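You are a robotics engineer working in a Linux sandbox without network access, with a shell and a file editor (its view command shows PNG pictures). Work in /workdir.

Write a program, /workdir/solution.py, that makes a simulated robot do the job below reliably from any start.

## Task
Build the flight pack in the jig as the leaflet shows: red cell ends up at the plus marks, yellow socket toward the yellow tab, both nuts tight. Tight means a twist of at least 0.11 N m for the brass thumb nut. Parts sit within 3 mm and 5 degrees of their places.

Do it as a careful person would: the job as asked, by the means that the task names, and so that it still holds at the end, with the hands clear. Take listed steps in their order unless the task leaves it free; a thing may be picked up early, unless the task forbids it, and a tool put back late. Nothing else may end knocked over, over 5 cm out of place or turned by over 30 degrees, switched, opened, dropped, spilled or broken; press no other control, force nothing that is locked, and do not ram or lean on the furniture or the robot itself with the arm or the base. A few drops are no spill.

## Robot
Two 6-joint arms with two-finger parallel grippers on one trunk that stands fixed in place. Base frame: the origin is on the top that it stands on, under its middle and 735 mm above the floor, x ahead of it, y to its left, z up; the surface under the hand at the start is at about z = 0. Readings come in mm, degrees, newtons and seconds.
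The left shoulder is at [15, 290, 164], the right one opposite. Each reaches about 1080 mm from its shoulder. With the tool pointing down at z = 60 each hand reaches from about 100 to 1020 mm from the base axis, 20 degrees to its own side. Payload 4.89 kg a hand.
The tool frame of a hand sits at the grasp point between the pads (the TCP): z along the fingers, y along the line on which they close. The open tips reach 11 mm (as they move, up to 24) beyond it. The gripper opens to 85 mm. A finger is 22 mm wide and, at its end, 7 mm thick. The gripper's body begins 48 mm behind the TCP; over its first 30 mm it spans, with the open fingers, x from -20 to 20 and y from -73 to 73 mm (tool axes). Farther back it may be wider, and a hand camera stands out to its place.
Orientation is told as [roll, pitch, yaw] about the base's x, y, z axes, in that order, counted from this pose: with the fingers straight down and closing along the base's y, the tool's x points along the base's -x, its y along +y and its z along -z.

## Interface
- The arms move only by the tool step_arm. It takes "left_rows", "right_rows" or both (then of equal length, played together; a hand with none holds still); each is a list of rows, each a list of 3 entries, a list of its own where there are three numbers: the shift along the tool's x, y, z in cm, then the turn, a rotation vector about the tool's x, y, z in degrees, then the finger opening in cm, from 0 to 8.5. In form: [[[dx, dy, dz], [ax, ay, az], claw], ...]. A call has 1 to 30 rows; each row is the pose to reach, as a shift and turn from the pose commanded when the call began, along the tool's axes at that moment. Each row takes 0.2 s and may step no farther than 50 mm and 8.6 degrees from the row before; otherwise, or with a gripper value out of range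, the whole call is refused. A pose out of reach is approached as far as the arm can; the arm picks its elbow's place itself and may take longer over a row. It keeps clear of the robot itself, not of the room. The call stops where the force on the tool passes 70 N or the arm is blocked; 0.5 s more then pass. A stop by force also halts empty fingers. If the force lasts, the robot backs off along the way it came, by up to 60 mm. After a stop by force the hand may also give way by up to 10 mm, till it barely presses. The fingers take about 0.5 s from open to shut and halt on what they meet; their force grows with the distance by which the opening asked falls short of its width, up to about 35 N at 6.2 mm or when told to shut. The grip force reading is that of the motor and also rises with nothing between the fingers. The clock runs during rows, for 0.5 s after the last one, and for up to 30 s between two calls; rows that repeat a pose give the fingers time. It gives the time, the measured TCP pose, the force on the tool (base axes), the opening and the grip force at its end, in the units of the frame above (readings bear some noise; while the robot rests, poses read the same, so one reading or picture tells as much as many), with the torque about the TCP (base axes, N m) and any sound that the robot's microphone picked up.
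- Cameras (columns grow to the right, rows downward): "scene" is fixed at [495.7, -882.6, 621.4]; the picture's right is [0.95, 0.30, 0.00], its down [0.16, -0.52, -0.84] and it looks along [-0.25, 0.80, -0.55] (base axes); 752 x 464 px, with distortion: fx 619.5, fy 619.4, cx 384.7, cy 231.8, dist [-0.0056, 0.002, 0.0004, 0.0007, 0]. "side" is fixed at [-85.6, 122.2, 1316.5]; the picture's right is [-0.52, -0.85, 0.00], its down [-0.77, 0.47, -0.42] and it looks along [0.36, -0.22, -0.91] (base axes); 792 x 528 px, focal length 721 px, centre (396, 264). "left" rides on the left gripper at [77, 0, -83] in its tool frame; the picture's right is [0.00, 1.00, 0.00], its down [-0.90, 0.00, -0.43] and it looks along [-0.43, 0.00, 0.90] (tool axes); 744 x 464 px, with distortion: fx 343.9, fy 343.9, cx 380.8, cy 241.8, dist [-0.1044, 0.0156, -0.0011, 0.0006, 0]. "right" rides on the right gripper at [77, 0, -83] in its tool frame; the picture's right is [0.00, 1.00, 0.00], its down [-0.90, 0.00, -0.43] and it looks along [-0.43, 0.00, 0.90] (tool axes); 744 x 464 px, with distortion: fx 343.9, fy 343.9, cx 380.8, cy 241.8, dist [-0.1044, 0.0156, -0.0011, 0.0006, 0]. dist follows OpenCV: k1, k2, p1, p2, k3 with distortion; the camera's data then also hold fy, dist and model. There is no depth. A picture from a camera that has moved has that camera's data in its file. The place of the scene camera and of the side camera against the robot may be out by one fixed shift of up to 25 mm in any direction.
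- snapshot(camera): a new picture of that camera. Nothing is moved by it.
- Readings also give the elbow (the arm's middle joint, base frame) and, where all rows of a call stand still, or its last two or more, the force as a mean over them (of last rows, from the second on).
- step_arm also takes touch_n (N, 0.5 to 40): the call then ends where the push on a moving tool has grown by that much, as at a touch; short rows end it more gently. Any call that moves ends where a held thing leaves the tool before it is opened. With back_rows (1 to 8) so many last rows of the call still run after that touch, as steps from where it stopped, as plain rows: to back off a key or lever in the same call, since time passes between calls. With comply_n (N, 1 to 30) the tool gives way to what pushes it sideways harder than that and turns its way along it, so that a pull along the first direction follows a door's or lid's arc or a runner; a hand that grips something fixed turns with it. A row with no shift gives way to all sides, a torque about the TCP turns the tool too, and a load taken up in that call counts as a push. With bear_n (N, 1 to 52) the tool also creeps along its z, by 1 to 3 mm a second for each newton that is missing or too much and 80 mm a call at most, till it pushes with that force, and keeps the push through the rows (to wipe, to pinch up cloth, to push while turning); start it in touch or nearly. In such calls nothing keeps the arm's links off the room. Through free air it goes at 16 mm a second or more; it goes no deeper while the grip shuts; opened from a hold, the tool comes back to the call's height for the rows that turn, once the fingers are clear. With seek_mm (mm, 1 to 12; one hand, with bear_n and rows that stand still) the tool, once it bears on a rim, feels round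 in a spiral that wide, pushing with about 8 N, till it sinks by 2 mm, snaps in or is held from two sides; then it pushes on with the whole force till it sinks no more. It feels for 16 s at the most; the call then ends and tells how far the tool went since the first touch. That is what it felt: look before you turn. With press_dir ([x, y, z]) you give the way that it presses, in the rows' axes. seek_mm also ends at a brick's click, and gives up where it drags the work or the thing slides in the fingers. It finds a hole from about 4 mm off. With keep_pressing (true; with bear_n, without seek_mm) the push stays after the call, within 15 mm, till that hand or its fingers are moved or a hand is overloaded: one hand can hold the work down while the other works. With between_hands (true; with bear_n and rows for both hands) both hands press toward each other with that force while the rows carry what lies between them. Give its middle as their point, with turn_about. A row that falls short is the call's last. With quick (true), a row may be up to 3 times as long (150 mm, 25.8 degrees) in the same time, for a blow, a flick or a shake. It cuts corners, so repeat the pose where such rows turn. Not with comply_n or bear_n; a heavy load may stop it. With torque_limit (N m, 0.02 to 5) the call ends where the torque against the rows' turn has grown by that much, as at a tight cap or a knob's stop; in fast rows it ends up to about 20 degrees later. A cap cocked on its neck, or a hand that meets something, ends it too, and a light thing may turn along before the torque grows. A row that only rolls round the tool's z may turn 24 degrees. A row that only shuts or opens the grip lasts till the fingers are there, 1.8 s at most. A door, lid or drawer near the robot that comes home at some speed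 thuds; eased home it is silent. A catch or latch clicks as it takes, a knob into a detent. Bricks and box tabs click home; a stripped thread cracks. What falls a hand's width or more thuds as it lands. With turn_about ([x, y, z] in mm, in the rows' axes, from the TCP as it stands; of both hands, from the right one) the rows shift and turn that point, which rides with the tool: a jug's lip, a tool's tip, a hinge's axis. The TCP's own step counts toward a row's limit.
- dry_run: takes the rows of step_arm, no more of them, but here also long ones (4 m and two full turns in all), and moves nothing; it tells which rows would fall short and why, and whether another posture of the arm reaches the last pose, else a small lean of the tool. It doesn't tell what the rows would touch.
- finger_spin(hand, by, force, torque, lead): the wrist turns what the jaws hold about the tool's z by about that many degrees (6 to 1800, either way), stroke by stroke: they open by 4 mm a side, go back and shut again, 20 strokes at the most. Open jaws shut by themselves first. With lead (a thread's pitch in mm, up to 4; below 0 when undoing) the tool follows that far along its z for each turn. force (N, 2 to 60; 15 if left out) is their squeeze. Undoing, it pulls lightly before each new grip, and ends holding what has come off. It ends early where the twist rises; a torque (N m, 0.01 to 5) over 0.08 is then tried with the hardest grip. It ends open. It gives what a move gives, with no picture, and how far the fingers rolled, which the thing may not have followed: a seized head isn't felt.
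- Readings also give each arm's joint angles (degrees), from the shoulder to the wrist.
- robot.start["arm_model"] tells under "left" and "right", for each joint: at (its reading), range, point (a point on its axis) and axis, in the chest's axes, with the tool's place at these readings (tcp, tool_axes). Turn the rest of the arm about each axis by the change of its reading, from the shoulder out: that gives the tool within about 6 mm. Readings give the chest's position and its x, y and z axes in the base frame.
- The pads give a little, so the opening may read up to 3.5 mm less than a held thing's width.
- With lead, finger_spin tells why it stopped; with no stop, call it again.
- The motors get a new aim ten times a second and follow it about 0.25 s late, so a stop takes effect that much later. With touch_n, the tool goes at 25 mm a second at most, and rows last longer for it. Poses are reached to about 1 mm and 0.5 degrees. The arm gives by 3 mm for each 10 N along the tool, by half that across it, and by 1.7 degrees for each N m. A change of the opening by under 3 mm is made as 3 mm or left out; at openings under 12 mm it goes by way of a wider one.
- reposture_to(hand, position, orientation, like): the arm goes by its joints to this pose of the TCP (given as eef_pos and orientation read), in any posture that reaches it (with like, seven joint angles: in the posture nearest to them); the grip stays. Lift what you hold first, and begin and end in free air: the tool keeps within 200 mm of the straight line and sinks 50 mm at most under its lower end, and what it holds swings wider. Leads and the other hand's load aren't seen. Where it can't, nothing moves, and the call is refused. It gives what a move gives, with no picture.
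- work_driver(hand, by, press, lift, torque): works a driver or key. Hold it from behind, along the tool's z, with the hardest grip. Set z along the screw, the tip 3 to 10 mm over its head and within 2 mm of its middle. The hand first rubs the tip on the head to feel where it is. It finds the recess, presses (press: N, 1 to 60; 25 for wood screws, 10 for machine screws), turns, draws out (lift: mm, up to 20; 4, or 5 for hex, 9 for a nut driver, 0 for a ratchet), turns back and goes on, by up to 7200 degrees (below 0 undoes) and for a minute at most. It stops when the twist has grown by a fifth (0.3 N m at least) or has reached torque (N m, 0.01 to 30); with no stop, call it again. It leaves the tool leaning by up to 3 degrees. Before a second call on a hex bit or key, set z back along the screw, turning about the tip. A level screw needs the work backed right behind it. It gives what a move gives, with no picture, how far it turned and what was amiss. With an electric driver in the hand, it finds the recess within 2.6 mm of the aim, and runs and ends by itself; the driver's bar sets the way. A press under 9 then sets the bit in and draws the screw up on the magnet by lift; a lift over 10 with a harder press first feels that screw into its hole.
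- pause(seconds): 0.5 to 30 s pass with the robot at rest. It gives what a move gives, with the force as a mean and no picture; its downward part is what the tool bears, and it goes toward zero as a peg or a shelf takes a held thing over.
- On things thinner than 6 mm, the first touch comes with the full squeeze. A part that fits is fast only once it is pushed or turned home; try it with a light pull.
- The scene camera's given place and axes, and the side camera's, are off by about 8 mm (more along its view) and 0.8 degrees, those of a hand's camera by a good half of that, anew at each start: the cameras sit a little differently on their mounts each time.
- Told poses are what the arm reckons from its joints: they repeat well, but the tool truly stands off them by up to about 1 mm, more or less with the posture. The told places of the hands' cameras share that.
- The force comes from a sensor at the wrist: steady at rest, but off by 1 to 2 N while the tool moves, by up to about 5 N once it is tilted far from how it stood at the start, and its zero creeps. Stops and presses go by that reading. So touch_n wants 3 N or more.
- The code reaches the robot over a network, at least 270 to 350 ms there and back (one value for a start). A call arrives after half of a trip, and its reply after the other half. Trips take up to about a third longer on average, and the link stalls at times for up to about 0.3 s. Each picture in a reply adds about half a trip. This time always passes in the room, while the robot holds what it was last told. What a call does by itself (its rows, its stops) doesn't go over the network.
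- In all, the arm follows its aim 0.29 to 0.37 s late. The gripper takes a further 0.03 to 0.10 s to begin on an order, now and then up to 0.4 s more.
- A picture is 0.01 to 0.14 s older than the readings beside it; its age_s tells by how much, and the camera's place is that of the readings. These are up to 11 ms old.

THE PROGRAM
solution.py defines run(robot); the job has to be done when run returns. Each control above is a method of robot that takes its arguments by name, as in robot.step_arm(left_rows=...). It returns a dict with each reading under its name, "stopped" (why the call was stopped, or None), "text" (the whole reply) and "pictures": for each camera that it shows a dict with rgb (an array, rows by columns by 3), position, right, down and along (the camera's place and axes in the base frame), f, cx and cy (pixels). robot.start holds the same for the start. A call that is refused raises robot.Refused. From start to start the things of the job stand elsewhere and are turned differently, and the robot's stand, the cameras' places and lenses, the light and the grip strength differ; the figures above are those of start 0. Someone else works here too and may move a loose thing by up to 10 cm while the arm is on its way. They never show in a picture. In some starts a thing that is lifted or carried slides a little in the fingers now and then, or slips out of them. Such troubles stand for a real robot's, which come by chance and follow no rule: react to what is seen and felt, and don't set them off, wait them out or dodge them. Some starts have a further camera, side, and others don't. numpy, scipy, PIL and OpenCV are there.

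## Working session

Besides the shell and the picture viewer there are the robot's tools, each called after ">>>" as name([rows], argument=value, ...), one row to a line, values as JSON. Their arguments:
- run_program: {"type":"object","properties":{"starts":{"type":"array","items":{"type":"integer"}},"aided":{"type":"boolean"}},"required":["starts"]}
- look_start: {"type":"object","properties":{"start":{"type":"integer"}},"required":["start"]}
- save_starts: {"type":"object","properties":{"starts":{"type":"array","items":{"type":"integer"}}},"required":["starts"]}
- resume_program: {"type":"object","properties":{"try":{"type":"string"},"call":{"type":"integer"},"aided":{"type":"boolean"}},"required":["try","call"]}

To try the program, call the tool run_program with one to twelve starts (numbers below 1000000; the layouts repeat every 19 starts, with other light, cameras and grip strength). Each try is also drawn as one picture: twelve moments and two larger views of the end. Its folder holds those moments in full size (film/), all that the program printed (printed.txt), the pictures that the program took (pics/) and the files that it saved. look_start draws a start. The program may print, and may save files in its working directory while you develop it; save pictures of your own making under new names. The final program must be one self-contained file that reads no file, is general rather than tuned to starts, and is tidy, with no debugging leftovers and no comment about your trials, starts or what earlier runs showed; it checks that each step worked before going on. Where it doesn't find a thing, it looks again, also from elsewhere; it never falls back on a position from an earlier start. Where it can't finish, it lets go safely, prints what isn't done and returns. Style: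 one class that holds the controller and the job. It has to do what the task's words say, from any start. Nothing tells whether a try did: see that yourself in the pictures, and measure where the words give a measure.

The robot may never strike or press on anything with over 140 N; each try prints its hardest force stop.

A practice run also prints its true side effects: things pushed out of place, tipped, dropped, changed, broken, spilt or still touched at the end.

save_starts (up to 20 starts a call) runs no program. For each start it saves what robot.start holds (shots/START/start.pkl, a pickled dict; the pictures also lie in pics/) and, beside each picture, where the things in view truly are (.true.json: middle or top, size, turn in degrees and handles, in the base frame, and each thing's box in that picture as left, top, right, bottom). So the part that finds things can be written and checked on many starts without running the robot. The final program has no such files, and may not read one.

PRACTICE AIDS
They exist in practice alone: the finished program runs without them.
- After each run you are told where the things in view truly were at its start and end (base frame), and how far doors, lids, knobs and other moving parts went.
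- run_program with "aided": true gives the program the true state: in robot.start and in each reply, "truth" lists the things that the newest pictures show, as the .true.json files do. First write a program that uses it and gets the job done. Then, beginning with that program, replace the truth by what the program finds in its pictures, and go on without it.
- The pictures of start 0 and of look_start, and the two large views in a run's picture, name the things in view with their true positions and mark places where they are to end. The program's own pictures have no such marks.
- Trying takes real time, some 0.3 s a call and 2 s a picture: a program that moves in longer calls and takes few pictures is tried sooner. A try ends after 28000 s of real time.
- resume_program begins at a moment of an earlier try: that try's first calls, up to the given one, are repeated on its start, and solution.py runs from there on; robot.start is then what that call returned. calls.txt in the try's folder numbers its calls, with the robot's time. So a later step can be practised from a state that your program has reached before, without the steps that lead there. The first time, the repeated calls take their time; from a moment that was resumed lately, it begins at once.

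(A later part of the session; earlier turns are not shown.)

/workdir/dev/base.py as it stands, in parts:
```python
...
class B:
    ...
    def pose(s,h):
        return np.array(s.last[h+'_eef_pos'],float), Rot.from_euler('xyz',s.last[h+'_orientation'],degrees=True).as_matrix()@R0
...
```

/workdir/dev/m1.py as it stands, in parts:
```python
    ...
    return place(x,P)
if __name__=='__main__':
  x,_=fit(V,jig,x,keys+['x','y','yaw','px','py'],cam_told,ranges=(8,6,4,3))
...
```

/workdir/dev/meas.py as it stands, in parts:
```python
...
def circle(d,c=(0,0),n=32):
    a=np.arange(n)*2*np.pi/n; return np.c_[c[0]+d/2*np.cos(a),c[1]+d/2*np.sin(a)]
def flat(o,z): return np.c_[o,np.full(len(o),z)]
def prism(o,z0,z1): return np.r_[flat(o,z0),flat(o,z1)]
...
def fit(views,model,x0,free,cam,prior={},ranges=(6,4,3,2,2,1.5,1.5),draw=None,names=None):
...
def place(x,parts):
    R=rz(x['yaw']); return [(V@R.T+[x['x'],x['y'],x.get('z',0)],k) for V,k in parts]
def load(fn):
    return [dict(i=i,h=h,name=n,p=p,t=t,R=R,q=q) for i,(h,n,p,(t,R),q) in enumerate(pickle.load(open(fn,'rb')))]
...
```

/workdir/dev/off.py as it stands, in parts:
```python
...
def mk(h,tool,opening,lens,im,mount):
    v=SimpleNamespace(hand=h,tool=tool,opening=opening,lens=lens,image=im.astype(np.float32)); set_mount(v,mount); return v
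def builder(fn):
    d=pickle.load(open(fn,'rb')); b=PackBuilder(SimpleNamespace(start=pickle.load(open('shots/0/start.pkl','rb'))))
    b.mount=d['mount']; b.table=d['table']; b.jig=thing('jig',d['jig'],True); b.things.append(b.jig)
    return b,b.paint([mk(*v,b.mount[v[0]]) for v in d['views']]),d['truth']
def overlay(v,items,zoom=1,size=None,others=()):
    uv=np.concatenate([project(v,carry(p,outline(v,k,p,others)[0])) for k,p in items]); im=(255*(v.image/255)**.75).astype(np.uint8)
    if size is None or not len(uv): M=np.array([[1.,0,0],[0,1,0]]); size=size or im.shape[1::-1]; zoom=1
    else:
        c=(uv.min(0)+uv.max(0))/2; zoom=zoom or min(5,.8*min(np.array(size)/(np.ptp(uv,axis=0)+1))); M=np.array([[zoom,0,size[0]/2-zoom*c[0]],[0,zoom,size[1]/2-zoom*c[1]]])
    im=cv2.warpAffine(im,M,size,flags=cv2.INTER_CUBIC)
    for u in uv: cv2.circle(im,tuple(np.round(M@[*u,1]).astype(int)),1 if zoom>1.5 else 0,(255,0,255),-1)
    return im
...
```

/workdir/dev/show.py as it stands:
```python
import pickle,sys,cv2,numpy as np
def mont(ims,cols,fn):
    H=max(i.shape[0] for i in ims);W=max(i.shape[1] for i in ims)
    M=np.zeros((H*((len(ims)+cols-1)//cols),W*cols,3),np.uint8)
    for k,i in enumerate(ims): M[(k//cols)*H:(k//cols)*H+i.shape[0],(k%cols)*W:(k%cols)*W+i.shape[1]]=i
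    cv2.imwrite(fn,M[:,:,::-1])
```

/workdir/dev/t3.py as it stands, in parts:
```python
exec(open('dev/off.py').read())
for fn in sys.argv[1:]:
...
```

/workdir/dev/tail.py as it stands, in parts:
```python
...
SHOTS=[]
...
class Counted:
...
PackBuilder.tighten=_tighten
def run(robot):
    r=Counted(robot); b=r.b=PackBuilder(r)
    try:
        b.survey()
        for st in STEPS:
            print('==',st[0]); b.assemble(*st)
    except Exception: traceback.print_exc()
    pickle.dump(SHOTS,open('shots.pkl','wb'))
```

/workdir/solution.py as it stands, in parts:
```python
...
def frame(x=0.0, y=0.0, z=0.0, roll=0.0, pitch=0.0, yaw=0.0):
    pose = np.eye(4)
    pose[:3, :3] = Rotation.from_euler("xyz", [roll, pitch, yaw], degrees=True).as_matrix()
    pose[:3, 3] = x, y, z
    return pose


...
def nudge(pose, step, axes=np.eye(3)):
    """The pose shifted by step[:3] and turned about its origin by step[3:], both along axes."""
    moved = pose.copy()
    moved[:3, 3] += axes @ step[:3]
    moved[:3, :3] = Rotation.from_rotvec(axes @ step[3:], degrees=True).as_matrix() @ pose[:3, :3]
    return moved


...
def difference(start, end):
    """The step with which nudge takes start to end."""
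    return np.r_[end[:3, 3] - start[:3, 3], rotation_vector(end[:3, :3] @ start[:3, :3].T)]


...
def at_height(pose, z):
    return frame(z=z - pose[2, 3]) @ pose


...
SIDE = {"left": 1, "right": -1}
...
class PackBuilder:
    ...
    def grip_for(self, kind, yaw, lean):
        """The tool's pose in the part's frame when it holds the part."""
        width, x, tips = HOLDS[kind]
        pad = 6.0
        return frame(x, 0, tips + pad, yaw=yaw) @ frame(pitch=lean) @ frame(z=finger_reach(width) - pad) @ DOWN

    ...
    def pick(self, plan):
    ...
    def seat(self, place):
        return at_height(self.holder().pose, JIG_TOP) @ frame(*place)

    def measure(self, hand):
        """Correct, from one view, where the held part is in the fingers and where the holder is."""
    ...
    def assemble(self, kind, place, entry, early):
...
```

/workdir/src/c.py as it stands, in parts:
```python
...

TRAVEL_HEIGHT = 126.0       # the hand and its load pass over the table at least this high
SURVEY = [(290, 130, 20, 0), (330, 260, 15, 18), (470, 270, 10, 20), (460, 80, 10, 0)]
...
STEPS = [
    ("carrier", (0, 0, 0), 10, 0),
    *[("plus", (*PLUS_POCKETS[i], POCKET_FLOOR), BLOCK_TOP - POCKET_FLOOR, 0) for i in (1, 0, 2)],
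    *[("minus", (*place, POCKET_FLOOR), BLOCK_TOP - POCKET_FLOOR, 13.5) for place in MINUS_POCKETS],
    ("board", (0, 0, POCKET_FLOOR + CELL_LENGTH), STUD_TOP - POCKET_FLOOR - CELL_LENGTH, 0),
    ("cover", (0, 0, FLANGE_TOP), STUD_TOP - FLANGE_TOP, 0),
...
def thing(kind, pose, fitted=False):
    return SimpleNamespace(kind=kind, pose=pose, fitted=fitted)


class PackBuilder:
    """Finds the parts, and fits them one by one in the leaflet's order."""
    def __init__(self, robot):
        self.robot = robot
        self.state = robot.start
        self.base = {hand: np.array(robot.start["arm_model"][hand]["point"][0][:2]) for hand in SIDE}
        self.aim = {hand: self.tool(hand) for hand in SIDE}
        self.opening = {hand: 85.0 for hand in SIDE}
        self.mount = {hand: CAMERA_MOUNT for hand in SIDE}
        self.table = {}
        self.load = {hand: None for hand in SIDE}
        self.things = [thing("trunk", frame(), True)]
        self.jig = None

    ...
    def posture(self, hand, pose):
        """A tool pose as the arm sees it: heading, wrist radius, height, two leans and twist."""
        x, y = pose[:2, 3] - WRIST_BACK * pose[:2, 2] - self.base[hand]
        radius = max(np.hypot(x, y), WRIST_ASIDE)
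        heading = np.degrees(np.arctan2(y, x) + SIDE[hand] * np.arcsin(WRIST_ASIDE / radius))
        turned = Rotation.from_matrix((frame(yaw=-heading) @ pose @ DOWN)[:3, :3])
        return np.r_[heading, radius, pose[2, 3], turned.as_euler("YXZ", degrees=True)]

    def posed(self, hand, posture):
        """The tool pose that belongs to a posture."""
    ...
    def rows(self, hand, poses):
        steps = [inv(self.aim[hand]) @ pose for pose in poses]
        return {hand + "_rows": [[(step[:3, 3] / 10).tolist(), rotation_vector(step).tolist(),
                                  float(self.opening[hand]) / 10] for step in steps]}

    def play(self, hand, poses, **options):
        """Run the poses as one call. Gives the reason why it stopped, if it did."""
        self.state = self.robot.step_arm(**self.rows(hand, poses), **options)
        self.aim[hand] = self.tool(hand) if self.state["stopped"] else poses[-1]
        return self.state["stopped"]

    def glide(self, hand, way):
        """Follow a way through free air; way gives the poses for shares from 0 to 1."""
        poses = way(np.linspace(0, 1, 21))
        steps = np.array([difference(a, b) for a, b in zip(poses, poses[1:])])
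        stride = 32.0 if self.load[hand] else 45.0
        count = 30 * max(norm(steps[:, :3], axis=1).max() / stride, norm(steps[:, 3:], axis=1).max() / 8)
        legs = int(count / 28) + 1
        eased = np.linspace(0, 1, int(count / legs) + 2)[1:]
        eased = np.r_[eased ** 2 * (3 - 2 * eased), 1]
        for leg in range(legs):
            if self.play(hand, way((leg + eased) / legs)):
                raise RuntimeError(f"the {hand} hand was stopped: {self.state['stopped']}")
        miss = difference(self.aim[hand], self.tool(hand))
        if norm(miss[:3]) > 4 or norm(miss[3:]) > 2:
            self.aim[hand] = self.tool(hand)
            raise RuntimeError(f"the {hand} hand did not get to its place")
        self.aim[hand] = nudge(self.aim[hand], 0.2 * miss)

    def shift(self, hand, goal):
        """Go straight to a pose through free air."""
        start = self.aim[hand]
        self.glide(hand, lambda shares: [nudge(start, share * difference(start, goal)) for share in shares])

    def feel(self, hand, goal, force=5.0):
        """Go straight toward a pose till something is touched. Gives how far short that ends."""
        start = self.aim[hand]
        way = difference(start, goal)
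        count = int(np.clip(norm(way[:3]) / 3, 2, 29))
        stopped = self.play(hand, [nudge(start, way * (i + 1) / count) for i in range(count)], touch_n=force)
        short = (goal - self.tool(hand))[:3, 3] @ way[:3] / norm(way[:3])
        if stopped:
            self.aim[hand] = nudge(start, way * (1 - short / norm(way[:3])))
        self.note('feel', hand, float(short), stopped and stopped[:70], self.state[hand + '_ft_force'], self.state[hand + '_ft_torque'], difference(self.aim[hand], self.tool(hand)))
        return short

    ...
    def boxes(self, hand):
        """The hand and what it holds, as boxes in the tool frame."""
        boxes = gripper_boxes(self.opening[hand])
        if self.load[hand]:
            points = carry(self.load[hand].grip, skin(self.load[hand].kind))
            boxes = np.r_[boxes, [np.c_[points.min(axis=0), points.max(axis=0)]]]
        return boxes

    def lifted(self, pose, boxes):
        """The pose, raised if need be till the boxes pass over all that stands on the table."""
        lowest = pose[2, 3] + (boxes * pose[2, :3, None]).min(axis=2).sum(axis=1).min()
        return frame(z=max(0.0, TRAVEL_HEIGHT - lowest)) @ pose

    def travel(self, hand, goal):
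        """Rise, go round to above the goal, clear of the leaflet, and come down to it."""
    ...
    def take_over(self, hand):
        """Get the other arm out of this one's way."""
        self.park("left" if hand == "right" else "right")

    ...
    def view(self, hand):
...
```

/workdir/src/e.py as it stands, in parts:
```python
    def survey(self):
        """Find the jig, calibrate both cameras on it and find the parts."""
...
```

```bash
cd /workdir; sed 's/stopped in row.*as much/TOUCH/' runs/010_start0/printed.txt | head -120 | cut -c1-150
cat > dev/sh.py <<'EOF'
exec(open('dev/off.py').read())
def shots(run):
    S=pickle.load(open(glob.glob(f'runs/{run}*/shots.pkl')[0],'rb'))
    for s in S:
        h,tool,op,lens,png=s['view']; s['v']=mk(h,tool,op,lens,cv2.imdecode(png,1),s['mount']); s['T']=[thing(*t) for t in s['things']]
    return S
if __name__=='__main__' and len(sys.argv)>2 and sys.argv[0].endswith('sh.py'):
    S=shots(sys.argv[1]); ims=[]
    for i in map(int,sys.argv[2:]):
        s=S[i]; im=overlay(s['v'],[(s['kind'],s['pose'])],0,(440,400)); cv2.putText(im,f"{i} {s['tag']} {s['share']:.2f}",(5,16),0,.55,(0,255,255),2); ims.append(im)
    mont(ims,min(4,len(ims)),'v/a.png')
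EOF
python3 dev/sh.py 010 61 63 64 65 67 11 13 14
```

```text
22 cal left [  2.42   0.82  -5.65  -0.25  -0.47  -0.58 330.1  -99.89 -90.02] 8 0.85
41 cal right [  -5.12    2.21   -8.29    0.36   -0.05   -0.09  330.24 -100.4   -90.09] 9 0.68
== carrier
44 plan carrier right [ 291.76 -269.94    0.  ] lean 0 open 65.0 cost 19.02 2
46 sight carrier #0 0.92 [-0.04  0.24  0.   -0.    0.    0.04]
47 feel right -0.4 None [0.2, -0.1, 0.0] [0.0, 0.03, 0.03] [-0.72 -0.19 -0.4  -0.02 -0.14  0.14]
48 sight carrier #1 0.94 [-0.14  0.25  0.   -0.    0.   -0.01]
49 feel right 0.2 None [0.2, 0.3, 0.1] [-0.04, 0.04, 0.0] [-0.28 -0.05  0.2  -0.02 -0.14  0.15]
50 sight carrier #2 0.81 [ 0.09 -0.22  0.   -0.    0.   -0.02]
50 grip [ 0.3  -0.13  0.2  -0.1  -0.1   0.17]
51 closed 49.2 34.2 [0.0, -0.4, 0.2]
56 held carrier #3 0.89 [ 0.25  0.09  5.12  0.09  0.14 -0.09]
56 holder jig #4 1.0 [ 0.06  0.16  0.   -0.   -0.   -0.02]
58 held carrier #5 0.88 [ 0.1  -0.03 -0.11  0.03  0.05 -0.02]
58 holder jig #6 0.94 [ 0.07  0.1  -0.   -0.    0.    0.04]
60 feel right 2.68 stopped in row 4 (right hand): the force on the tool changed by as muc [0.3, -0.8, 0.4] [0.11, 0.01, -0.02] [ 0.12  0.4  -0.   -0.1
60 off [ 0.03  0.34  0.68 -0.11  0.12  0.21]
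63 check carrier #7 0.86 [ 0.05  0.03  0.23 -0.06  0.03  0.23]
== plus
65 plan plus left [151.84 109.33  -0.  ] lean 0 open 37.0 cost 13.35 1
67 sight plus #8 0.77 [-0.67  0.13 -0.   -0.   -0.   -0.  ]
68 feel left -0.81 None [-0.3, 0.4, 0.8] [-0.07, -0.07, 0.02] [-1.07  0.64 -0.8  -0.    0.28  0.1 ]
69 sight plus #9 0.79 [ 0.2   0.29 -0.    0.   -0.   -0.  ]
70 feel left -0.6 None [-0.1, 0.3, 0.6] [-0.04, -0.02, 0.02] [-1.47  0.94 -0.6  -0.    0.28  0.1 ]
71 sight plus #10 0.65 [-0.05  0.23 -0.    0.   -0.   -0.  ]
71 grip [-1.79  0.78 -0.61 -0.2  -0.2   0.1 ]
72 closed 21.2 34.1 [0.2, 0.1, 0.2]
76 held plus #11 0.88 [-1.85  0.15  2.67  0.44 -0.01  0.11]
76 holder carrier #12 0.77 [ 0.45  0.56 -0.   -0.   -0.    0.96]
78 held plus #13 0.77 [ 0.31  0.07 -0.21 -0.08  0.12 -0.08]
78 holder carrier #14 0.81 [-0.42  0.18  0.    0.    0.   -0.9 ]
80 feel left 23.95 TOUCH [0.1, 0.4, 0.5] [-0.11, -0.05, 0.02] [-0.71 -0.13 -0.01  0.08  0.02  0.07]
80 off [-0.95 -0.   21.93  0.11  0.04  0.08]
82 held plus #15 0.74 [ 0.35  0.06  0.03 -0.08  0.38 -0.  ]
82 holder carrier #16 0.84 [ 0.13 -0.13  0.   -0.    0.    0.18]
84 feel left 0.03 None [-0.5, 0.7, -0.4] [-0.08, -0.07, 0.01] [-0.63  0.06  0.03  0.01  0.12 -0.1 ]
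84 off [-0.01  0.08 -1.98  0.01  0.12 -0.1 ]
87 check plus #17 0.88 [-1.11  0.23 -0.33 -0.39  0.09  0.05]
== plus
88 plan plus left [344.87 159.15   5.  ] lean 0 open 37.0 cost 19.08 1
90 sight plus #18 0.88 [-1.04  0.93 -0.   -0.   -0.    0.  ]
91 feel left 0.4 None [-0.4, 0.4, 1.0] [-0.05, -0.07, 0.01] [ 0.08  0.22  0.4  -0.09  0.05 -0.1 ]
92 sight plus #19 0.75 [ 0.05  0.1  -0.   -0.    0.    0.  ]
93 feel left -0.2 None [-0.4, 0.4, 0.2] [-0.06, -0.06, 0.02] [ 0.12 -0.28 -0.2  -0.09  0.05 -0.2 ]
94 sight plus #20 0.61 [-0.33 -0.01 -0.   -0.    0.   -0.  ]
94 grip [ 0.53  0.14 -0.2  -0.1  -0.   -0.2 ]
95 closed 20.8 34.4 [-0.2, 0.5, 0.2]
99 held plus #21 0.91 [-1.73 -0.33  2.19  0.69  0.04 -0.02]
99 holder carrier #22 0.76 [-0.84 -0.02  0.    0.   -0.   -0.2 ]
101 held plus #23 0.85 [ 3.23  0.48 -1.65 -0.36  1.81 -0.03]
101 holder carrier #24 0.72 [ 0.32  0.27  0.   -0.    0.   -0.18]
103 feel left 25.64 TOUCH [-0.4, -0.3, 2.0] [0.01, -0.07, 0.02] [ 0.21 -0.06  0.   -0.18 -0.17 -0.1 ]
103 off [ 0.46 -0.34 23.64 -0.22 -0.21 -0.12]
105 held plus #25 0.81 [-2.81 -0.2   1.56  0.12 -1.5  -0.14]
105 holder carrier #26 0.77 [-0.21 -0.01  0.   -0.    0.    0.03]
107 feel left 0.41 None [-0.8, 0.3, 1.2] [-0.02, -0.12, 0.02] [ 0.3   0.07  0.41 -0.27  0.11 -0.03]
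107 off [ 0.94 -0.32 -1.58 -0.27  0.11 -0.03]
110 check plus #27 0.81 [ 1.23  0.21  0.   -0.05  0.14  0.04]
== plus
111 plan plus left [419.42 198.3   -0.  ] lean 0 open 37.0 cost 19.63 1
113 sight plus #28 0.75 [-0.97  0.86 -0.    0.   -0.   -0.  ]
114 feel left 0.51 None [-0.1, 0.4, 0.8] [-0.04, -0.03, 0.01] [ 0.25 -0.36  0.5   0.12  0.07 -0.2 ]
115 sight plus #29 0.66 [-0.04  0.15 -0.   -0.   -0.   -0.  ]
116 feel left 0.2 None [0.2, 0.1, 0.7] [0.0, 0.03, 0.01] [ 0.38 -0.61  0.2   0.12  0.07 -0.2 ]
117 sight plus #30 0.61 [-0.03  0.13 -0.   -0.   -0.   -0.  ]
117 grip [ 0.45  0.46  0.2   0.1  -0.1  -0.2 ]
118 closed 20.8 34.2 [-0.2, 0.0, 0.7]
122 held plus #31 0.92 [-1.91  0.18  2.78  0.08 -0.    0.1 ]
122 holder carrier #32 0.72 [ 0.78 -0.22 -0.    0.    0.    0.09]
124 held plus #33 0.8 [ 0.62 -0.11 -0.25  0.07  0.36 -0.1 ]
124 holder carrier #34 0.77 [0.06 0.16 0.   0.   0.   0.05]
126 feel left -0.03 None [-0.9, -0.1, 0.3] [0.02, -0.09, 0.03] [ 0.41 -0.32 -0.03 -0.09 -0.24  0.04]
126 off [ 0.75 -0.45 -2.02 -0.09 -0.24  0.04]
129 check plus #35 0.73 [ 0.91  0.11 -1.84  0.22 -0.26 -0.05]
== minus
130 plan minus left [290.2  135.23   5.  ] lean 0 open 37.0 cost 19.22 1
132 sight minus #36 0.71 [-0.96  0.69  0.   -0.    0.    0.  ]
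133 feel left 0.01 None [-0.2, -0.4, 1.2] [0.05, -0.03, 0.02] [ 0.45  0.38  0.   -0.14 -0.04  0.1 ]
134 sight minus #37 0.84 [ 0.33  0.19  0.   -0.    0.    0.  ]
135 feel left 0.3 None [-0.3, 0.3, 0.7] [-0.04, -0.03, 0.01] [ 0.03 -0.31  0.3  -0.14 -0.04  0.1 ]
136 sight minus #38 0.84 [-0.24 -0.33  0.   -0.    0.    0.  ]
136 grip [ 0.36 -0.01  0.3  -0.1   0.1   0.1 ]
137 closed 20.8 34.7 [-0.4, -0.1, 0.5]
141 held minus #39 0.91 [-1.74 -0.15  2.25  0.59 -0.27  0.23]
141 holder carrier #40 0.74 [ 1.05 -0.18 -0.    0.   -0.   -0.03]
143 held minus #41 0.84 [-1.32  0.47  4.38 -0.45  2.48  0.08]
143 holder carrier #42 0.76 [-0.58  0.11  0.    0.   -0.    0.47]
145 feel left 4.45 TOUCH [0.0, 0.3, 0.9] [-0.11, -0.05, 0.02] [ 0.36 -0.18  0.   -0.04 -0.24  0.09]
145 off [ 0.74 -0.22 17.97 -0.04 -0.25  0.1 ]
148 check minus #43 0.25 [ 1.05  0.8  -2.99 -0.36  0.31 -0.01]
== minus
149 plan minus left [290.18  82.15   5.  ] lean 0 open 37.0 cost 20.52 1
151 sight minus #44 0.68 [-1.15  2.37 -0.   -0.    0.   -0.  ]
152 feel left 0.92 None [-0.1, 0.3, 0.4] [-0.04, -0.03, 0.01] [ 0.27 -0.21  0.9   0.14 -0.14 -0.2 ]
153 sight minus #45 0.7 [ 0.79 -0.63  0.   -0.    0.    0.  ]
154 feel left 0.11 None [0.2, 0.0, 0.4] [0.0, 0.02, 0.02] [-0.52 -0.18  0.1   0.14 -0.14 -0.2 ]
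155 sight minus #46 0.74 [-0.76  0.6  -0.    0.    0.   -0.  ]
155 grip [ 0.72  0.09  0.1   0.2   0.   -0.2 ]
156 closed 20.8 34.3 [-0.4, -0.2, 0.3]
160 held minus #47 0.84 [ 3.05  0.68  1.97 -0.35  4.64  0.14]
160 holder carrier #48 0.57 [-0.61 -0.24 -0.    0.    0.   -0.43]
162 held minus #49 0.66 [-1.23 -0.48  1.77  0.37 -0.09 -0.05]
162 holder carrier #50 0.66 [ 0.2  -0.77  0.    0.    0.    0.44]
164 feel left 6.43 TOUCH [-0.2, 0.3, 1.9] [0.05, -0.05, 0.01] [ 0.2   0.05 -0.   -0.    0.29  0.15]
164 off [-0.27  0.02 19.93 -0.    0.32  0.17]
166 held minus #51 0.65 [ 0.55 -0.6  -0.28  0.42  0.3   0.01]
166 holder carrier #52 0.75 [-0.06 -0.04  0.    0.    0.   -0.32]
168 feel left 7.28 TOUCH [-0.2, 0.2, 1.9] [-0.03, 0.0, -0.01] [ 0.32  0.1  -0.   -0.07  0.05 -0.08]
168 off [ 1.11  0.05 20.78 -0.05  0.05 -0.09]
170 held minus #53 0.66 [-0.    0.26  0.25 -0.04  0.19 -0.01]
170 holder carrier #54 0.68 [-0.02  0.    0.    0.    0.    0.27]
172 feel left 6.65 TOUCH [-0.2, 0.7, 1.9] [0.02, -0.03, 0.01] [ 0.55  0.15 -0.   -0.19 -0.16  0.15]
172 off [ 0.04 -0.16 20.17 -0.2  -0.17  0.17]
174 held minus #55 0.62 [-0.79  0.13  0.42 -0.15 -0.39 -0.01]
174 holder carrier #56 0.82 [ 0.2   0.03  0.    0.    0.   -0.31]
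176 feel left -0.14 None [-0.2, 1.2, 0.3] [0.16, -0.01, 0.01] [ 0.02  0.32 -0.14  0.03 -0.06 -0.03]
176 off [ 0.1   1.17 13.36  0.03 -0.06 -0.03]
179 check minus #57 0.88 [-0.18 -1.79 -4.75  0.46 -0.01 -0.01]
== minus
180 plan minus left [350.23  82.23   5.  ] lean 0 open 37.0 cost 20.49 1
```

View /workdir/v/a.png

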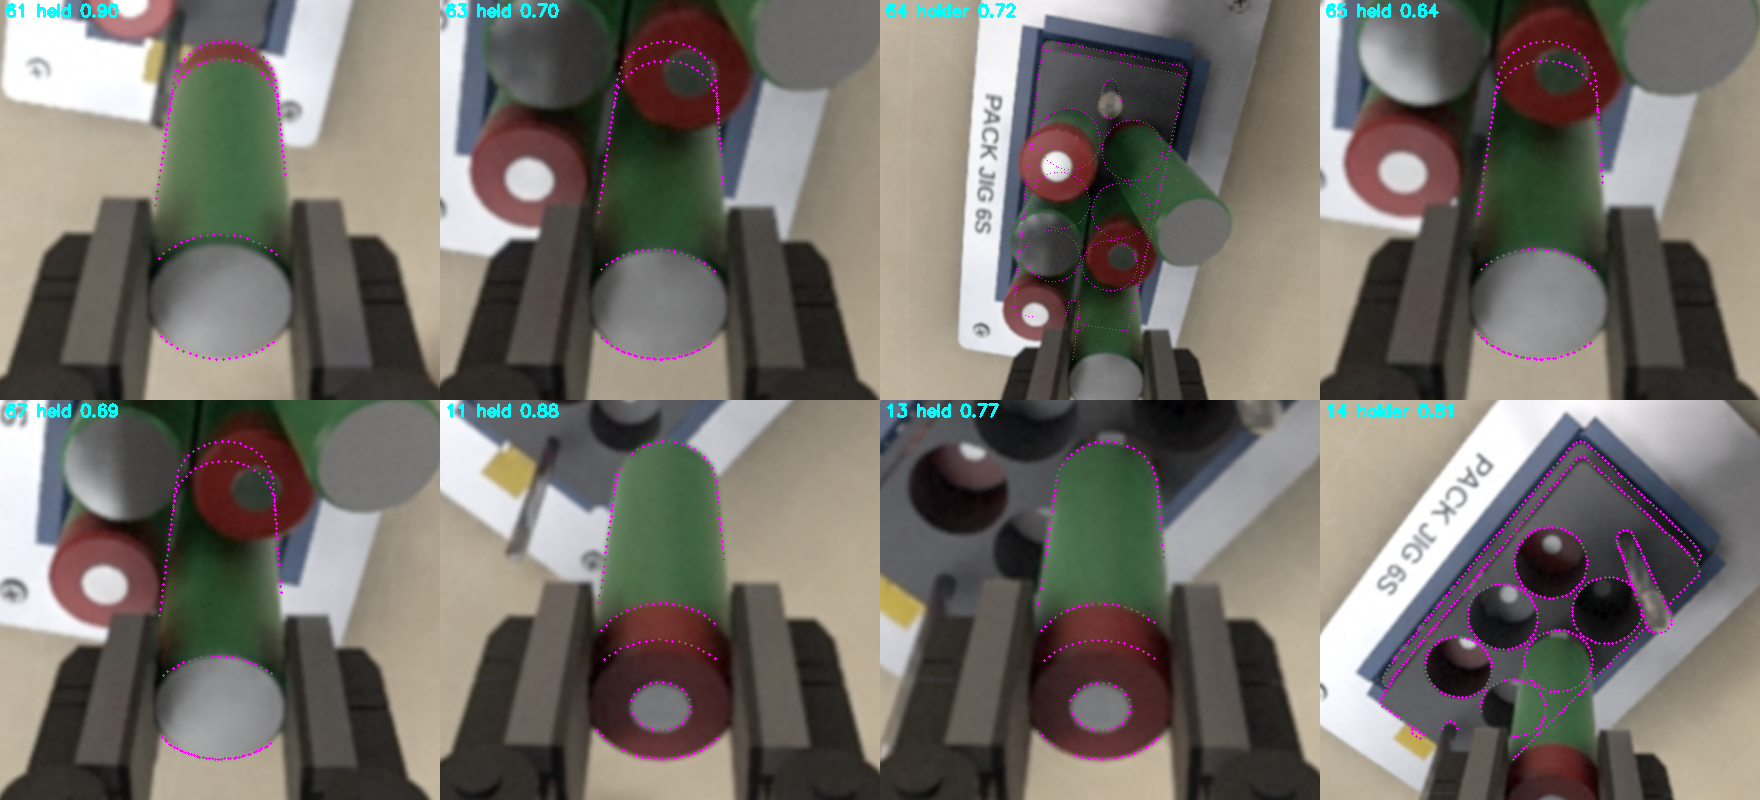

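```bash
cd /workdir; cat > dev/t4.py <<'EOF'
exec(open('dev/sh.py').read())
import meas
S=shots('010')
print('free z fits of things standing on the table')
for s in S:
    if s['tag'] in('sight','holder') and s['share']>.5 and S.index(s) if False else s['tag']=='sight' or (s['tag']=='holder' and s['kind']=='jig'):
        p,q=fit([s['v']],s['kind'],s['pose'],(2,2,4,0,0,1)); print(s['v'].hand[0],s['kind'][:4],int(s['v'].tool[2,3]),round(p[2,3]-s['pose'][2,3],1),round(q,2),end=' | ')
print()
def conv(i,s):
    v=s['v']; return dict(i=i,h=v.hand,p={**v.lens,'rgb':v.image},cam=v.camera)
cam=lambda v,x:(v['cam'][:3,:3],v['cam'][:3,3])
for kind,ids in (('plus',(8,9,10)),('plus',(18,19,20)),('plus',(28,29,30)),('minus',(36,37,38)),('minus',(44,45,46))):
    P=S[ids[-1]]['pose']
    def cell(x):
        if kind=='plus': return meas.place(x,[(meas.prism(meas.circle(x['d']),x['z0'],x['r0']),'s'),(meas.prism(meas.circle(x['d2']),x['r0'],x['h']),'s'),(meas.flat(meas.circle(x['d2']),x['h']),'flat'),(meas.flat(meas.circle(x['hd']),x['h2']),'flat')])
        return meas.place(x,[(meas.prism(meas.circle(x['d']),20,x['h']),'s'),(meas.flat(meas.circle(x['d2']),x['h']),'flat')])
    x=dict(x=P[0,3],y=P[1,3],z=P[2,3],yaw=0,d=21,d2=21,z0=0,h=69 if kind=='plus' else 70,r0=60,hd=8.3,h2=70)
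    y,_=meas.fit([conv(i,S[i]) for i in ids],cell,x,[k for k in x if k not in('z','yaw')],cam,ranges=(4,3,2,2,1.5)); print({k:round(float(v),2) for k,v in y.items()})
EOF
python3 dev/t4.py
cat > dev/t5.py <<'EOF'
exec(open('dev/off.py').read())
for fn in sys.argv[1:]:
    b,V,truth=builder(fn+'/survey.pkl'); o=[]
    for v in V:
        p,q=fit([v],'jig',b.jig.pose,(2,2,4,0,0,1)); o.append(f"{p[2,3]:5.1f}")
    print(fn[-7:],' '.join(o[:4]),'|',' '.join(o[4:9]),'||',' '.join(o[9:13]),'|',' '.join(o[13:]),round(V[0].lens['f'],1))
EOF
python3 dev/t5.py runs/009*
```

```text
free z fits of things standing on the table
r carr 143 0.1 0.92 | r carr 63 0.5 0.95 | r carr 34 0.7 0.92 | r jig 160 0.1 0.49 | r jig 67 -0.4 0.69 | l plus 148 -2.6 0.84 | l plus 109 -2.6 0.9 | l plus 79 -2.4 0.94 | l plus 147 -2.3 0.86 | l plus 115 -2.7 0.84 | l plus 84 -2.5 0.81 | l plus 149 -3.6 0.85 | l plus 110 -3.5 0.86 | l plus 80 -2.7 0.88 | l minu 148 -3.3 0.74 | l minu 116 0.8 0.74 | l minu 87 0.6 0.77 | l minu 148 -3.3 0.73 | l minu 117 -4.5 0.77 | l minu 87 -1.2 0.77 | l minu 148 -0.3 0.73 | l minu 117 0.2 0.75 | l minu 87 -1.3 0.79 | 
n 426 mad 0.198 inl 0.97
{'x': 151.78, 'y': 109.12, 'z': -0.0, 'yaw': 0.0, 'd': 20.74, 'd2': 21.23, 'z0': -0.64, 'h': 67.75, 'r0': 59.09, 'hd': 8.11, 'h2': 69.06}
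n 430 mad 0.198 inl 0.93
{'x': 344.16, 'y': 160.12, 'z': 5.0, 'yaw': 0.0, 'd': 21.5, 'd2': 20.99, 'z0': 1.94, 'h': 68.5, 'r0': 59.99, 'hd': 8.26, 'h2': 69.75}
n 418 mad 0.196 inl 0.94
{'x': 418.92, 'y': 199.06, 'z': -0.0, 'yaw': 0.0, 'd': 20.66, 'd2': 21.0, 'z0': 0.22, 'h': 68.11, 'r0': 59.44, 'hd': 8.32, 'h2': 69.39}
n 266 mad 0.339 inl 0.9
{'x': 288.91, 'y': 136.18, 'z': 5.0, 'yaw': 0.0, 'd': 21.04, 'd2': 21.02, 'z0': 0.0, 'h': 70.64, 'r0': 60.0, 'hd': 8.3, 'h2': 70.0}
n 263 mad 0.326 inl 0.85
{'x': 288.15, 'y': 85.46, 'z': 5.0, 'yaw': 0.0, 'd': 20.54, 'd2': 20.58, 'z0': 0.0, 'h': 71.89, 'r0': 60.0, 'hd': 8.3, 'h2': 70.0}
_start0   1.1   1.1   0.0   1.3 |  -0.0   0.3   0.2  -0.4  -0.5 ||   0.9   0.9   0.2   0.3 |   0.3  -0.4   0.2  -0.4   0.2 343.9
_start1   1.5   1.2   0.0   1.6 |   0.2   0.1   0.5  -0.5  -0.5 ||   1.2   1.1   1.4   0.9 |   0.1  -0.4   0.4  -0.8   0.1 343.9
start11   0.4   1.7   1.0   0.9 |  -0.0   0.4   0.1  -0.6  -0.3 ||   0.2   0.8   1.6   0.5 |   0.2  -0.3   0.3  -0.3   0.1 343.9
start12   0.0   0.0   0.9   0.3 |   0.0   0.2   0.3  -0.3  -0.3 ||   0.3   0.1   0.8   1.1 |   0.4  -0.3   0.2  -0.3   0.1 343.9
start14   0.1   0.4   1.6   0.6 |  -0.1   0.0   0.2  -0.3  -0.3 ||   0.4   1.4   0.7   4.1 |   0.9  -0.8   0.8  -1.0   0.3 343.9
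start15   0.1   0.6   1.8   1.1 |   0.4  -0.1   0.1  -0.5  -0.4 ||   0.6   0.2   0.1   0.7 |   0.4  -0.7   0.3  -0.0   0.3 343.9
start17  -0.1  -0.4   0.0   0.5 |  -0.2   0.3   0.3  -0.1  -0.5 ||  -0.1   1.0   0.6   0.8 |   0.1  -0.3   0.1  -0.2   0.1 343.9
start18   1.2   0.8   1.5   1.0 |   0.2  -0.1   0.1  -0.4  -0.5 ||   0.2   1.7   0.4   0.4 |   0.3  -0.4   0.3  -0.3   0.5 343.9
_start2   0.5   0.6   1.9   0.8 |  -0.2   0.1  -0.1  -0.2  -0.2 ||  -0.5   0.2   0.6   0.1 |   0.2  -0.3  -0.1  -0.1   0.6 343.9
```

```bash
cd /workdir; python3 - <<'EOF'
s=open('src/c.py').read()
a=s.index('    def play('); b=s.index('    def glide(')
s=s[:a]+'''    def play(self, hand, poses, **options):
        """Run the poses as one call. Gives the reason why it stopped, if it did."""
        self.state = self.robot.step_arm(**self.rows(hand, poses), **options)
        if self.state["stopped"]:
            self.resume(hand)
        else:
            self.track(hand, poses[-1])
        return self.state["stopped"]

    def resume(self, hand):
        """Take the measured pose for the commanded one, after the robot has changed that itself."""
        self.aim[hand], self.doubt[hand] = self.tool(hand), ARM_SCATTER.copy()

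    def track(self, hand, aim):
        """Keep up with the commanded pose, from which rows count, by a Kalman filter."""
        way = (aim - self.aim[hand])[:3, 3]
        lever = np.eye(6)
        lever[:3, 3:] = np.radians(np.cross(np.eye(3), way)).T
        doubt = lever @ self.doubt[hand] @ lever.T + ARM_SCATTER * 0.01
        gain = doubt @ inv(doubt + ARM_SCATTER) * (norm(way) > 2)
        self.miss = difference(aim, self.tool(hand))
        self.aim[hand], self.doubt[hand] = nudge(aim, gain @ self.miss), doubt - gain @ doubt

'''+s[b:]
a=s.index('        miss = difference(self.aim[hand], self.tool(hand))\n        if norm'); b=s.index('    def shift(')
s=s[:a]+'''        if norm(self.miss[:3]) > 6 or norm(self.miss[3:]) > 2:
            self.resume(hand)
            raise RuntimeError(f"the {hand} hand did not get to its place")

'''+s[b:]
s=s.replace('''        self.opening = {hand: 85.0''','''        self.doubt = {hand: ARM_SCATTER.copy() for hand in SIDE}
        self.miss = np.zeros(6)
        self.opening = {hand: 85.0''')
s=s.replace('TRAVEL_HEIGHT = 126.0 ','ARM_SCATTER = np.diag(np.square((0.3, 0.3, 0.3, 0.15, 0.15, 0.15)))\nTRAVEL_HEIGHT = 126.0 ')
s=s.replace('''        start = self.aim[hand]
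        way = difference(start, goal)
''','''        start, doubt = self.aim[hand], self.doubt[hand]
        way = difference(start, goal)
''').replace('''(1 - short / norm(way[:3])))
''','''(1 - short / norm(way[:3])))
            self.doubt[hand] = doubt + ARM_SCATTER * 0.2
''')
open('src/c.py','w').write(s)
s=open('dev/tail.py').read()
open('dev/common.py','w').write(s[:s.index('def run(robot)')])
open('dev/tail.py','w').write(s[s.index('def run(robot)'):])
EOF
cat > dev/mk.sh <<'EOF'
cd /workdir; cat src/?.py dev/common.py dev/${1:-tail}.py > solution.py; python3 -c "import ast;ast.parse(open('solution.py').read())"; wc -l solution.py; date
EOF
cat > dev/x1.py <<'EOF'
def run(robot):
    r=Counted(robot); b=r.b=PackBuilder(r)
    try:
        b.survey(); b.assemble(*STEPS[0]); h='left'; b.take_over(h)
        near=lambda x,y:min(b.things,key=lambda t:norm(t.pose[:2,3]-(x,y)))
        for part,op,zs in ((near(419,198),37,(0,)),(near(350,83),37,(20,)),(near(204,-83),34,(25,))):
            b.opening[h]=op
            for tw in (-135,-45,45,135):
                g=frame(z=zs[0])@part.pose@b.grip_for(part.kind,0,0); g=b.posed(h,np.r_[b.posture(h,g)[:5],tw]); b.travel(h,frame(z=20)@g); b.shift(h,g)
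                b.show('dim',b.view(h),part.kind,part.pose,0,b.miss)
        kind,place,entry,early=STEPS[1]
        plan=b.plan([near(419,198)],b.seat(place)); b.pick(plan); part=plan.part
        goal=lambda z,x=0,y=0: frame(z=z)@b.seat(place)@plan.turn@inv(part.grip)@frame(x,y)
        b.travel(h,b.lifted(goal(40),b.boxes(h))); g=part.grip; b.measure(h); part.grip=g; b.shift(h,goal(29)); b.measure(h); part.grip=g
        b.note=lambda *a:None
        for ax in (0,1):
            for d in (0,.6,1.2,1.8,-.6,-1.2,-1.8):
                o=np.eye(2)[ax]*d; b.shift(h,goal(35,*o)); sh=b.feel(h,goal(12,*o)); e=inv(goal(12))@b.tool(h)
                print('try',o,'z',round(12+sh,1),'at',e[:2,3],b.state[h+'_ft_force'],b.state[h+'_ft_torque']); b.shift(h,frame(z=14)@b.aim[h])
        del b.note
        for o in ((2,0),(0,2),(-2,0),(-1.5,-1.5)):
            b.shift(h,goal(35,*o)); b.measure(h); part.grip=g; b.feel(h,goal(12,*o)); b.play(h,[b.aim[h]]*3,bear_n=8,seek_mm=3); b.resume(h)
            print('SEEK',b.state['text'][:330].replace('\n',' '),(inv(goal(0))@b.tool(h))[:3,3]); b.shift(h,at_height(b.aim[h],goal(35)[2,3]))
        b.measure(h)
    except Exception: traceback.print_exc()
    pickle.dump(SHOTS,open('shots.pkl','wb'))
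EOF
sh dev/mk.sh x1
```

```text
1009 solution.py
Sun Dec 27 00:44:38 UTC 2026
```

>>> run_program(starts=[0], aided=true)

```text
start 0: the program ran to its end; ended at 502 s after 212 calls; force stops 0; side effects: flight cell4 is still touched; picture: runs/011_start0/film.png
truly, at the start (base frame, mm): black cell carrier middle [288.0, -265.0, 49.0], turned 127.0 degrees; green contact board middle [149.0, -167.0, 8.0], turned 29.0 degrees; orange pack cover middle [431.0, -348.0, 38.0], turned -137.0 degrees; green lithium cell middle [151.0, 109.0, 35.0], turned 49.0 degrees; green lithium cell middle [290.0, 135.0, 40.0], turned -40.0 degrees; green lithium cell middle [344.0, 160.0, 40.0], turned 89.0 degrees; green lithium cell middle [290.0, 83.0, 40.0], turned 60.0 degrees; green lithium cell middle [419.0, 198.0, 35.0], turned -68.0 degrees; green lithium cell middle [350.0, 83.0, 40.0], turned 160.0 degrees; brass thumb nut middle [91.0, -58.0, 9.0], turned -19.0 degrees; brass thumb nut middle [204.0, -83.0, 9.0], turned 125.0 degrees; leaflet middle [623.0, -3.0, 133.0], turned -82.0 degrees; blue cell stand middle [320.0, 135.0, 12.0], turned -90.0 degrees
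truly, at the end (base frame, mm): black cell carrier middle [330.0, -105.0, 61.0], turned -90.0 degrees; green contact board middle [149.0, -167.0, 8.0], turned 29.0 degrees; orange pack cover middle [431.0, -348.0, 38.0], turned -137.0 degrees; green lithium cell middle [151.0, 109.0, 35.0], turned 49.0 degrees; green lithium cell middle [290.0, 135.0, 40.0], turned -40.0 degrees; green lithium cell middle [344.0, 160.0, 40.0], turned 89.0 degrees; green lithium cell middle [290.0, 83.0, 40.0], turned 60.0 degrees; green lithium cell middle [341.0, -100.0, 88.0], turned -105.0 degrees; green lithium cell middle [350.0, 83.0, 40.0], turned 160.0 degrees; brass thumb nut middle [91.0, -58.0, 9.0], turned -19.0 degrees; brass thumb nut middle [204.0, -83.0, 9.0], turned 125.0 degrees; blue cell stand middle [320.0, 135.0, 12.0], turned -90.0 degrees; leaflet middle [623.0, -3.0, 133.0], turned -82.0 degrees
None [0.1, -0.4, 0.0] [0.08, 0.03, 0.01] [ 0.42 -0.17 -0.27  0.    0.    0.14]
SEEK time: 453.1 left_eef_pos: [339.4, -97.0, 96.1] left_orientation: [-0.1, -0.6, -50.5] left_ft_force: [0.1, -3.7, 9.1] left_mean force: [0.21, -0.4, 7.35] left_ft_torque: [-0.06, 0.03, 0.03] left_opening: 20.8 left_finger_force: 34.3 left_joint angles: [48.4, 20.5, 0.0, 104.6, 125.7, 89.8, -2.2] left_elbow: [153.1, 304.0, 562.1] r [4.1  0.17 0.39]
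198 held plus #33 0.87 [-3.72 -0.09  1.26  0.32 -2.17 -0.01]
198 holder carrier #34 0.8 [-0.1   0.68 -0.   -0.   -0.   -0.22]
199 feel left 11.5 stopped in row 5 (left hand): the force on the tool changed by as much [-0.8, -0.1, 1.6] [-0.01, -0.13, 0.02] [0.19 0.41 0.   0.29 0.02 0.48]
SEEK time: 468.6 left_eef_pos: [344.3, -99.7, 96.0] left_orientation: [-1.5, 2.3, -49.1] left_ft_force: [-0.9, -0.2, 1.8] left_mean force: [-1.59, -0.15, 5.87] left_ft_torque: [0.06, -0.12, 0.02] left_opening: 20.8 left_finger_force: 33.7 left_joint angles: [47.7, 21.9, 0.0, 101.6, 121.2, 88.6, -1.4] left_elbow: [162.1, 298.0, 558.1] [-1.68  1.82  0.51]
203 held plus #35 0.88 [-2.   -0.29  1.09  0.47 -0.4  -0.03]
203 holder carrier #36 0.78 [ 0.19 -0.21  0.   -0.   -0.   -0.08]
204 feel left 11.2 stopped in row 6 (left hand): the force on the tool changed by as much [-0.6, -0.2, 1.4] [0.04, -0.08, 0.01] [-0.02  0.14 -0.    0.09  0.21 -0.08]
SEEK time: 486.0 left_eef_pos: [341.3, -99.7, 95.1] left_orientation: [-0.3, 0.0, -49.9] left_ft_force: [0.0, -0.4, 1.9] left_mean force: [-1.18, -0.03, 6.36] left_ft_torque: [0.05, -0.01, 0.0] left_opening: 20.8 left_finger_force: 34.1 left_joint angles: [48.4, 21.1, 0.0, 103.7, 124.8, 89.7, -1.5] left_elbow: [156.1, 301.0, 560.9] r [ 0.56 -0.48  1.4 ]
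208 held plus #37 0.82 [-0.75  0.06  0.41  0.14  0.7   0.  ]
208 holder carrier #38 0.77 [-0.19  0.21 -0.    0.   -0.    0.09]
209 feel left 10.61 stopped in row 6 (left hand): the force on the tool changed by as much [-0.8, -0.3, 1.6] [0.04, -0.12, 0.01] [ 0.13 -0.18 -0.   -0.09 -0.19 -0.08]
SEEK time: 499.6 left_eef_pos: [341.7, -99.7, 95.2] left_orientation: [-0.2, 0.0, -49.9] left_ft_force: [-0.7, -0.6, 2.0] left_mean force: [-0.62, 0.09, 5.87] left_ft_torque: [0.06, -0.11, 0.01] left_opening: 20.8 left_finger_force: 34.0 left_joint angles: [48.3, 21.1, 0.0, 103.6, 124.7, 89.8, -1.5] left_elbow: [156.8, 300.9, 559.9]  [-0.   -0.17  1.3 ]
212 held plus #39 0.81 [-1.02 -0.1   0.3   0.3   0.42 -0.09]
212 holder carrier #40 0.8 [ 0.19 -0.16 -0.    0.   -0.    0.09]
```

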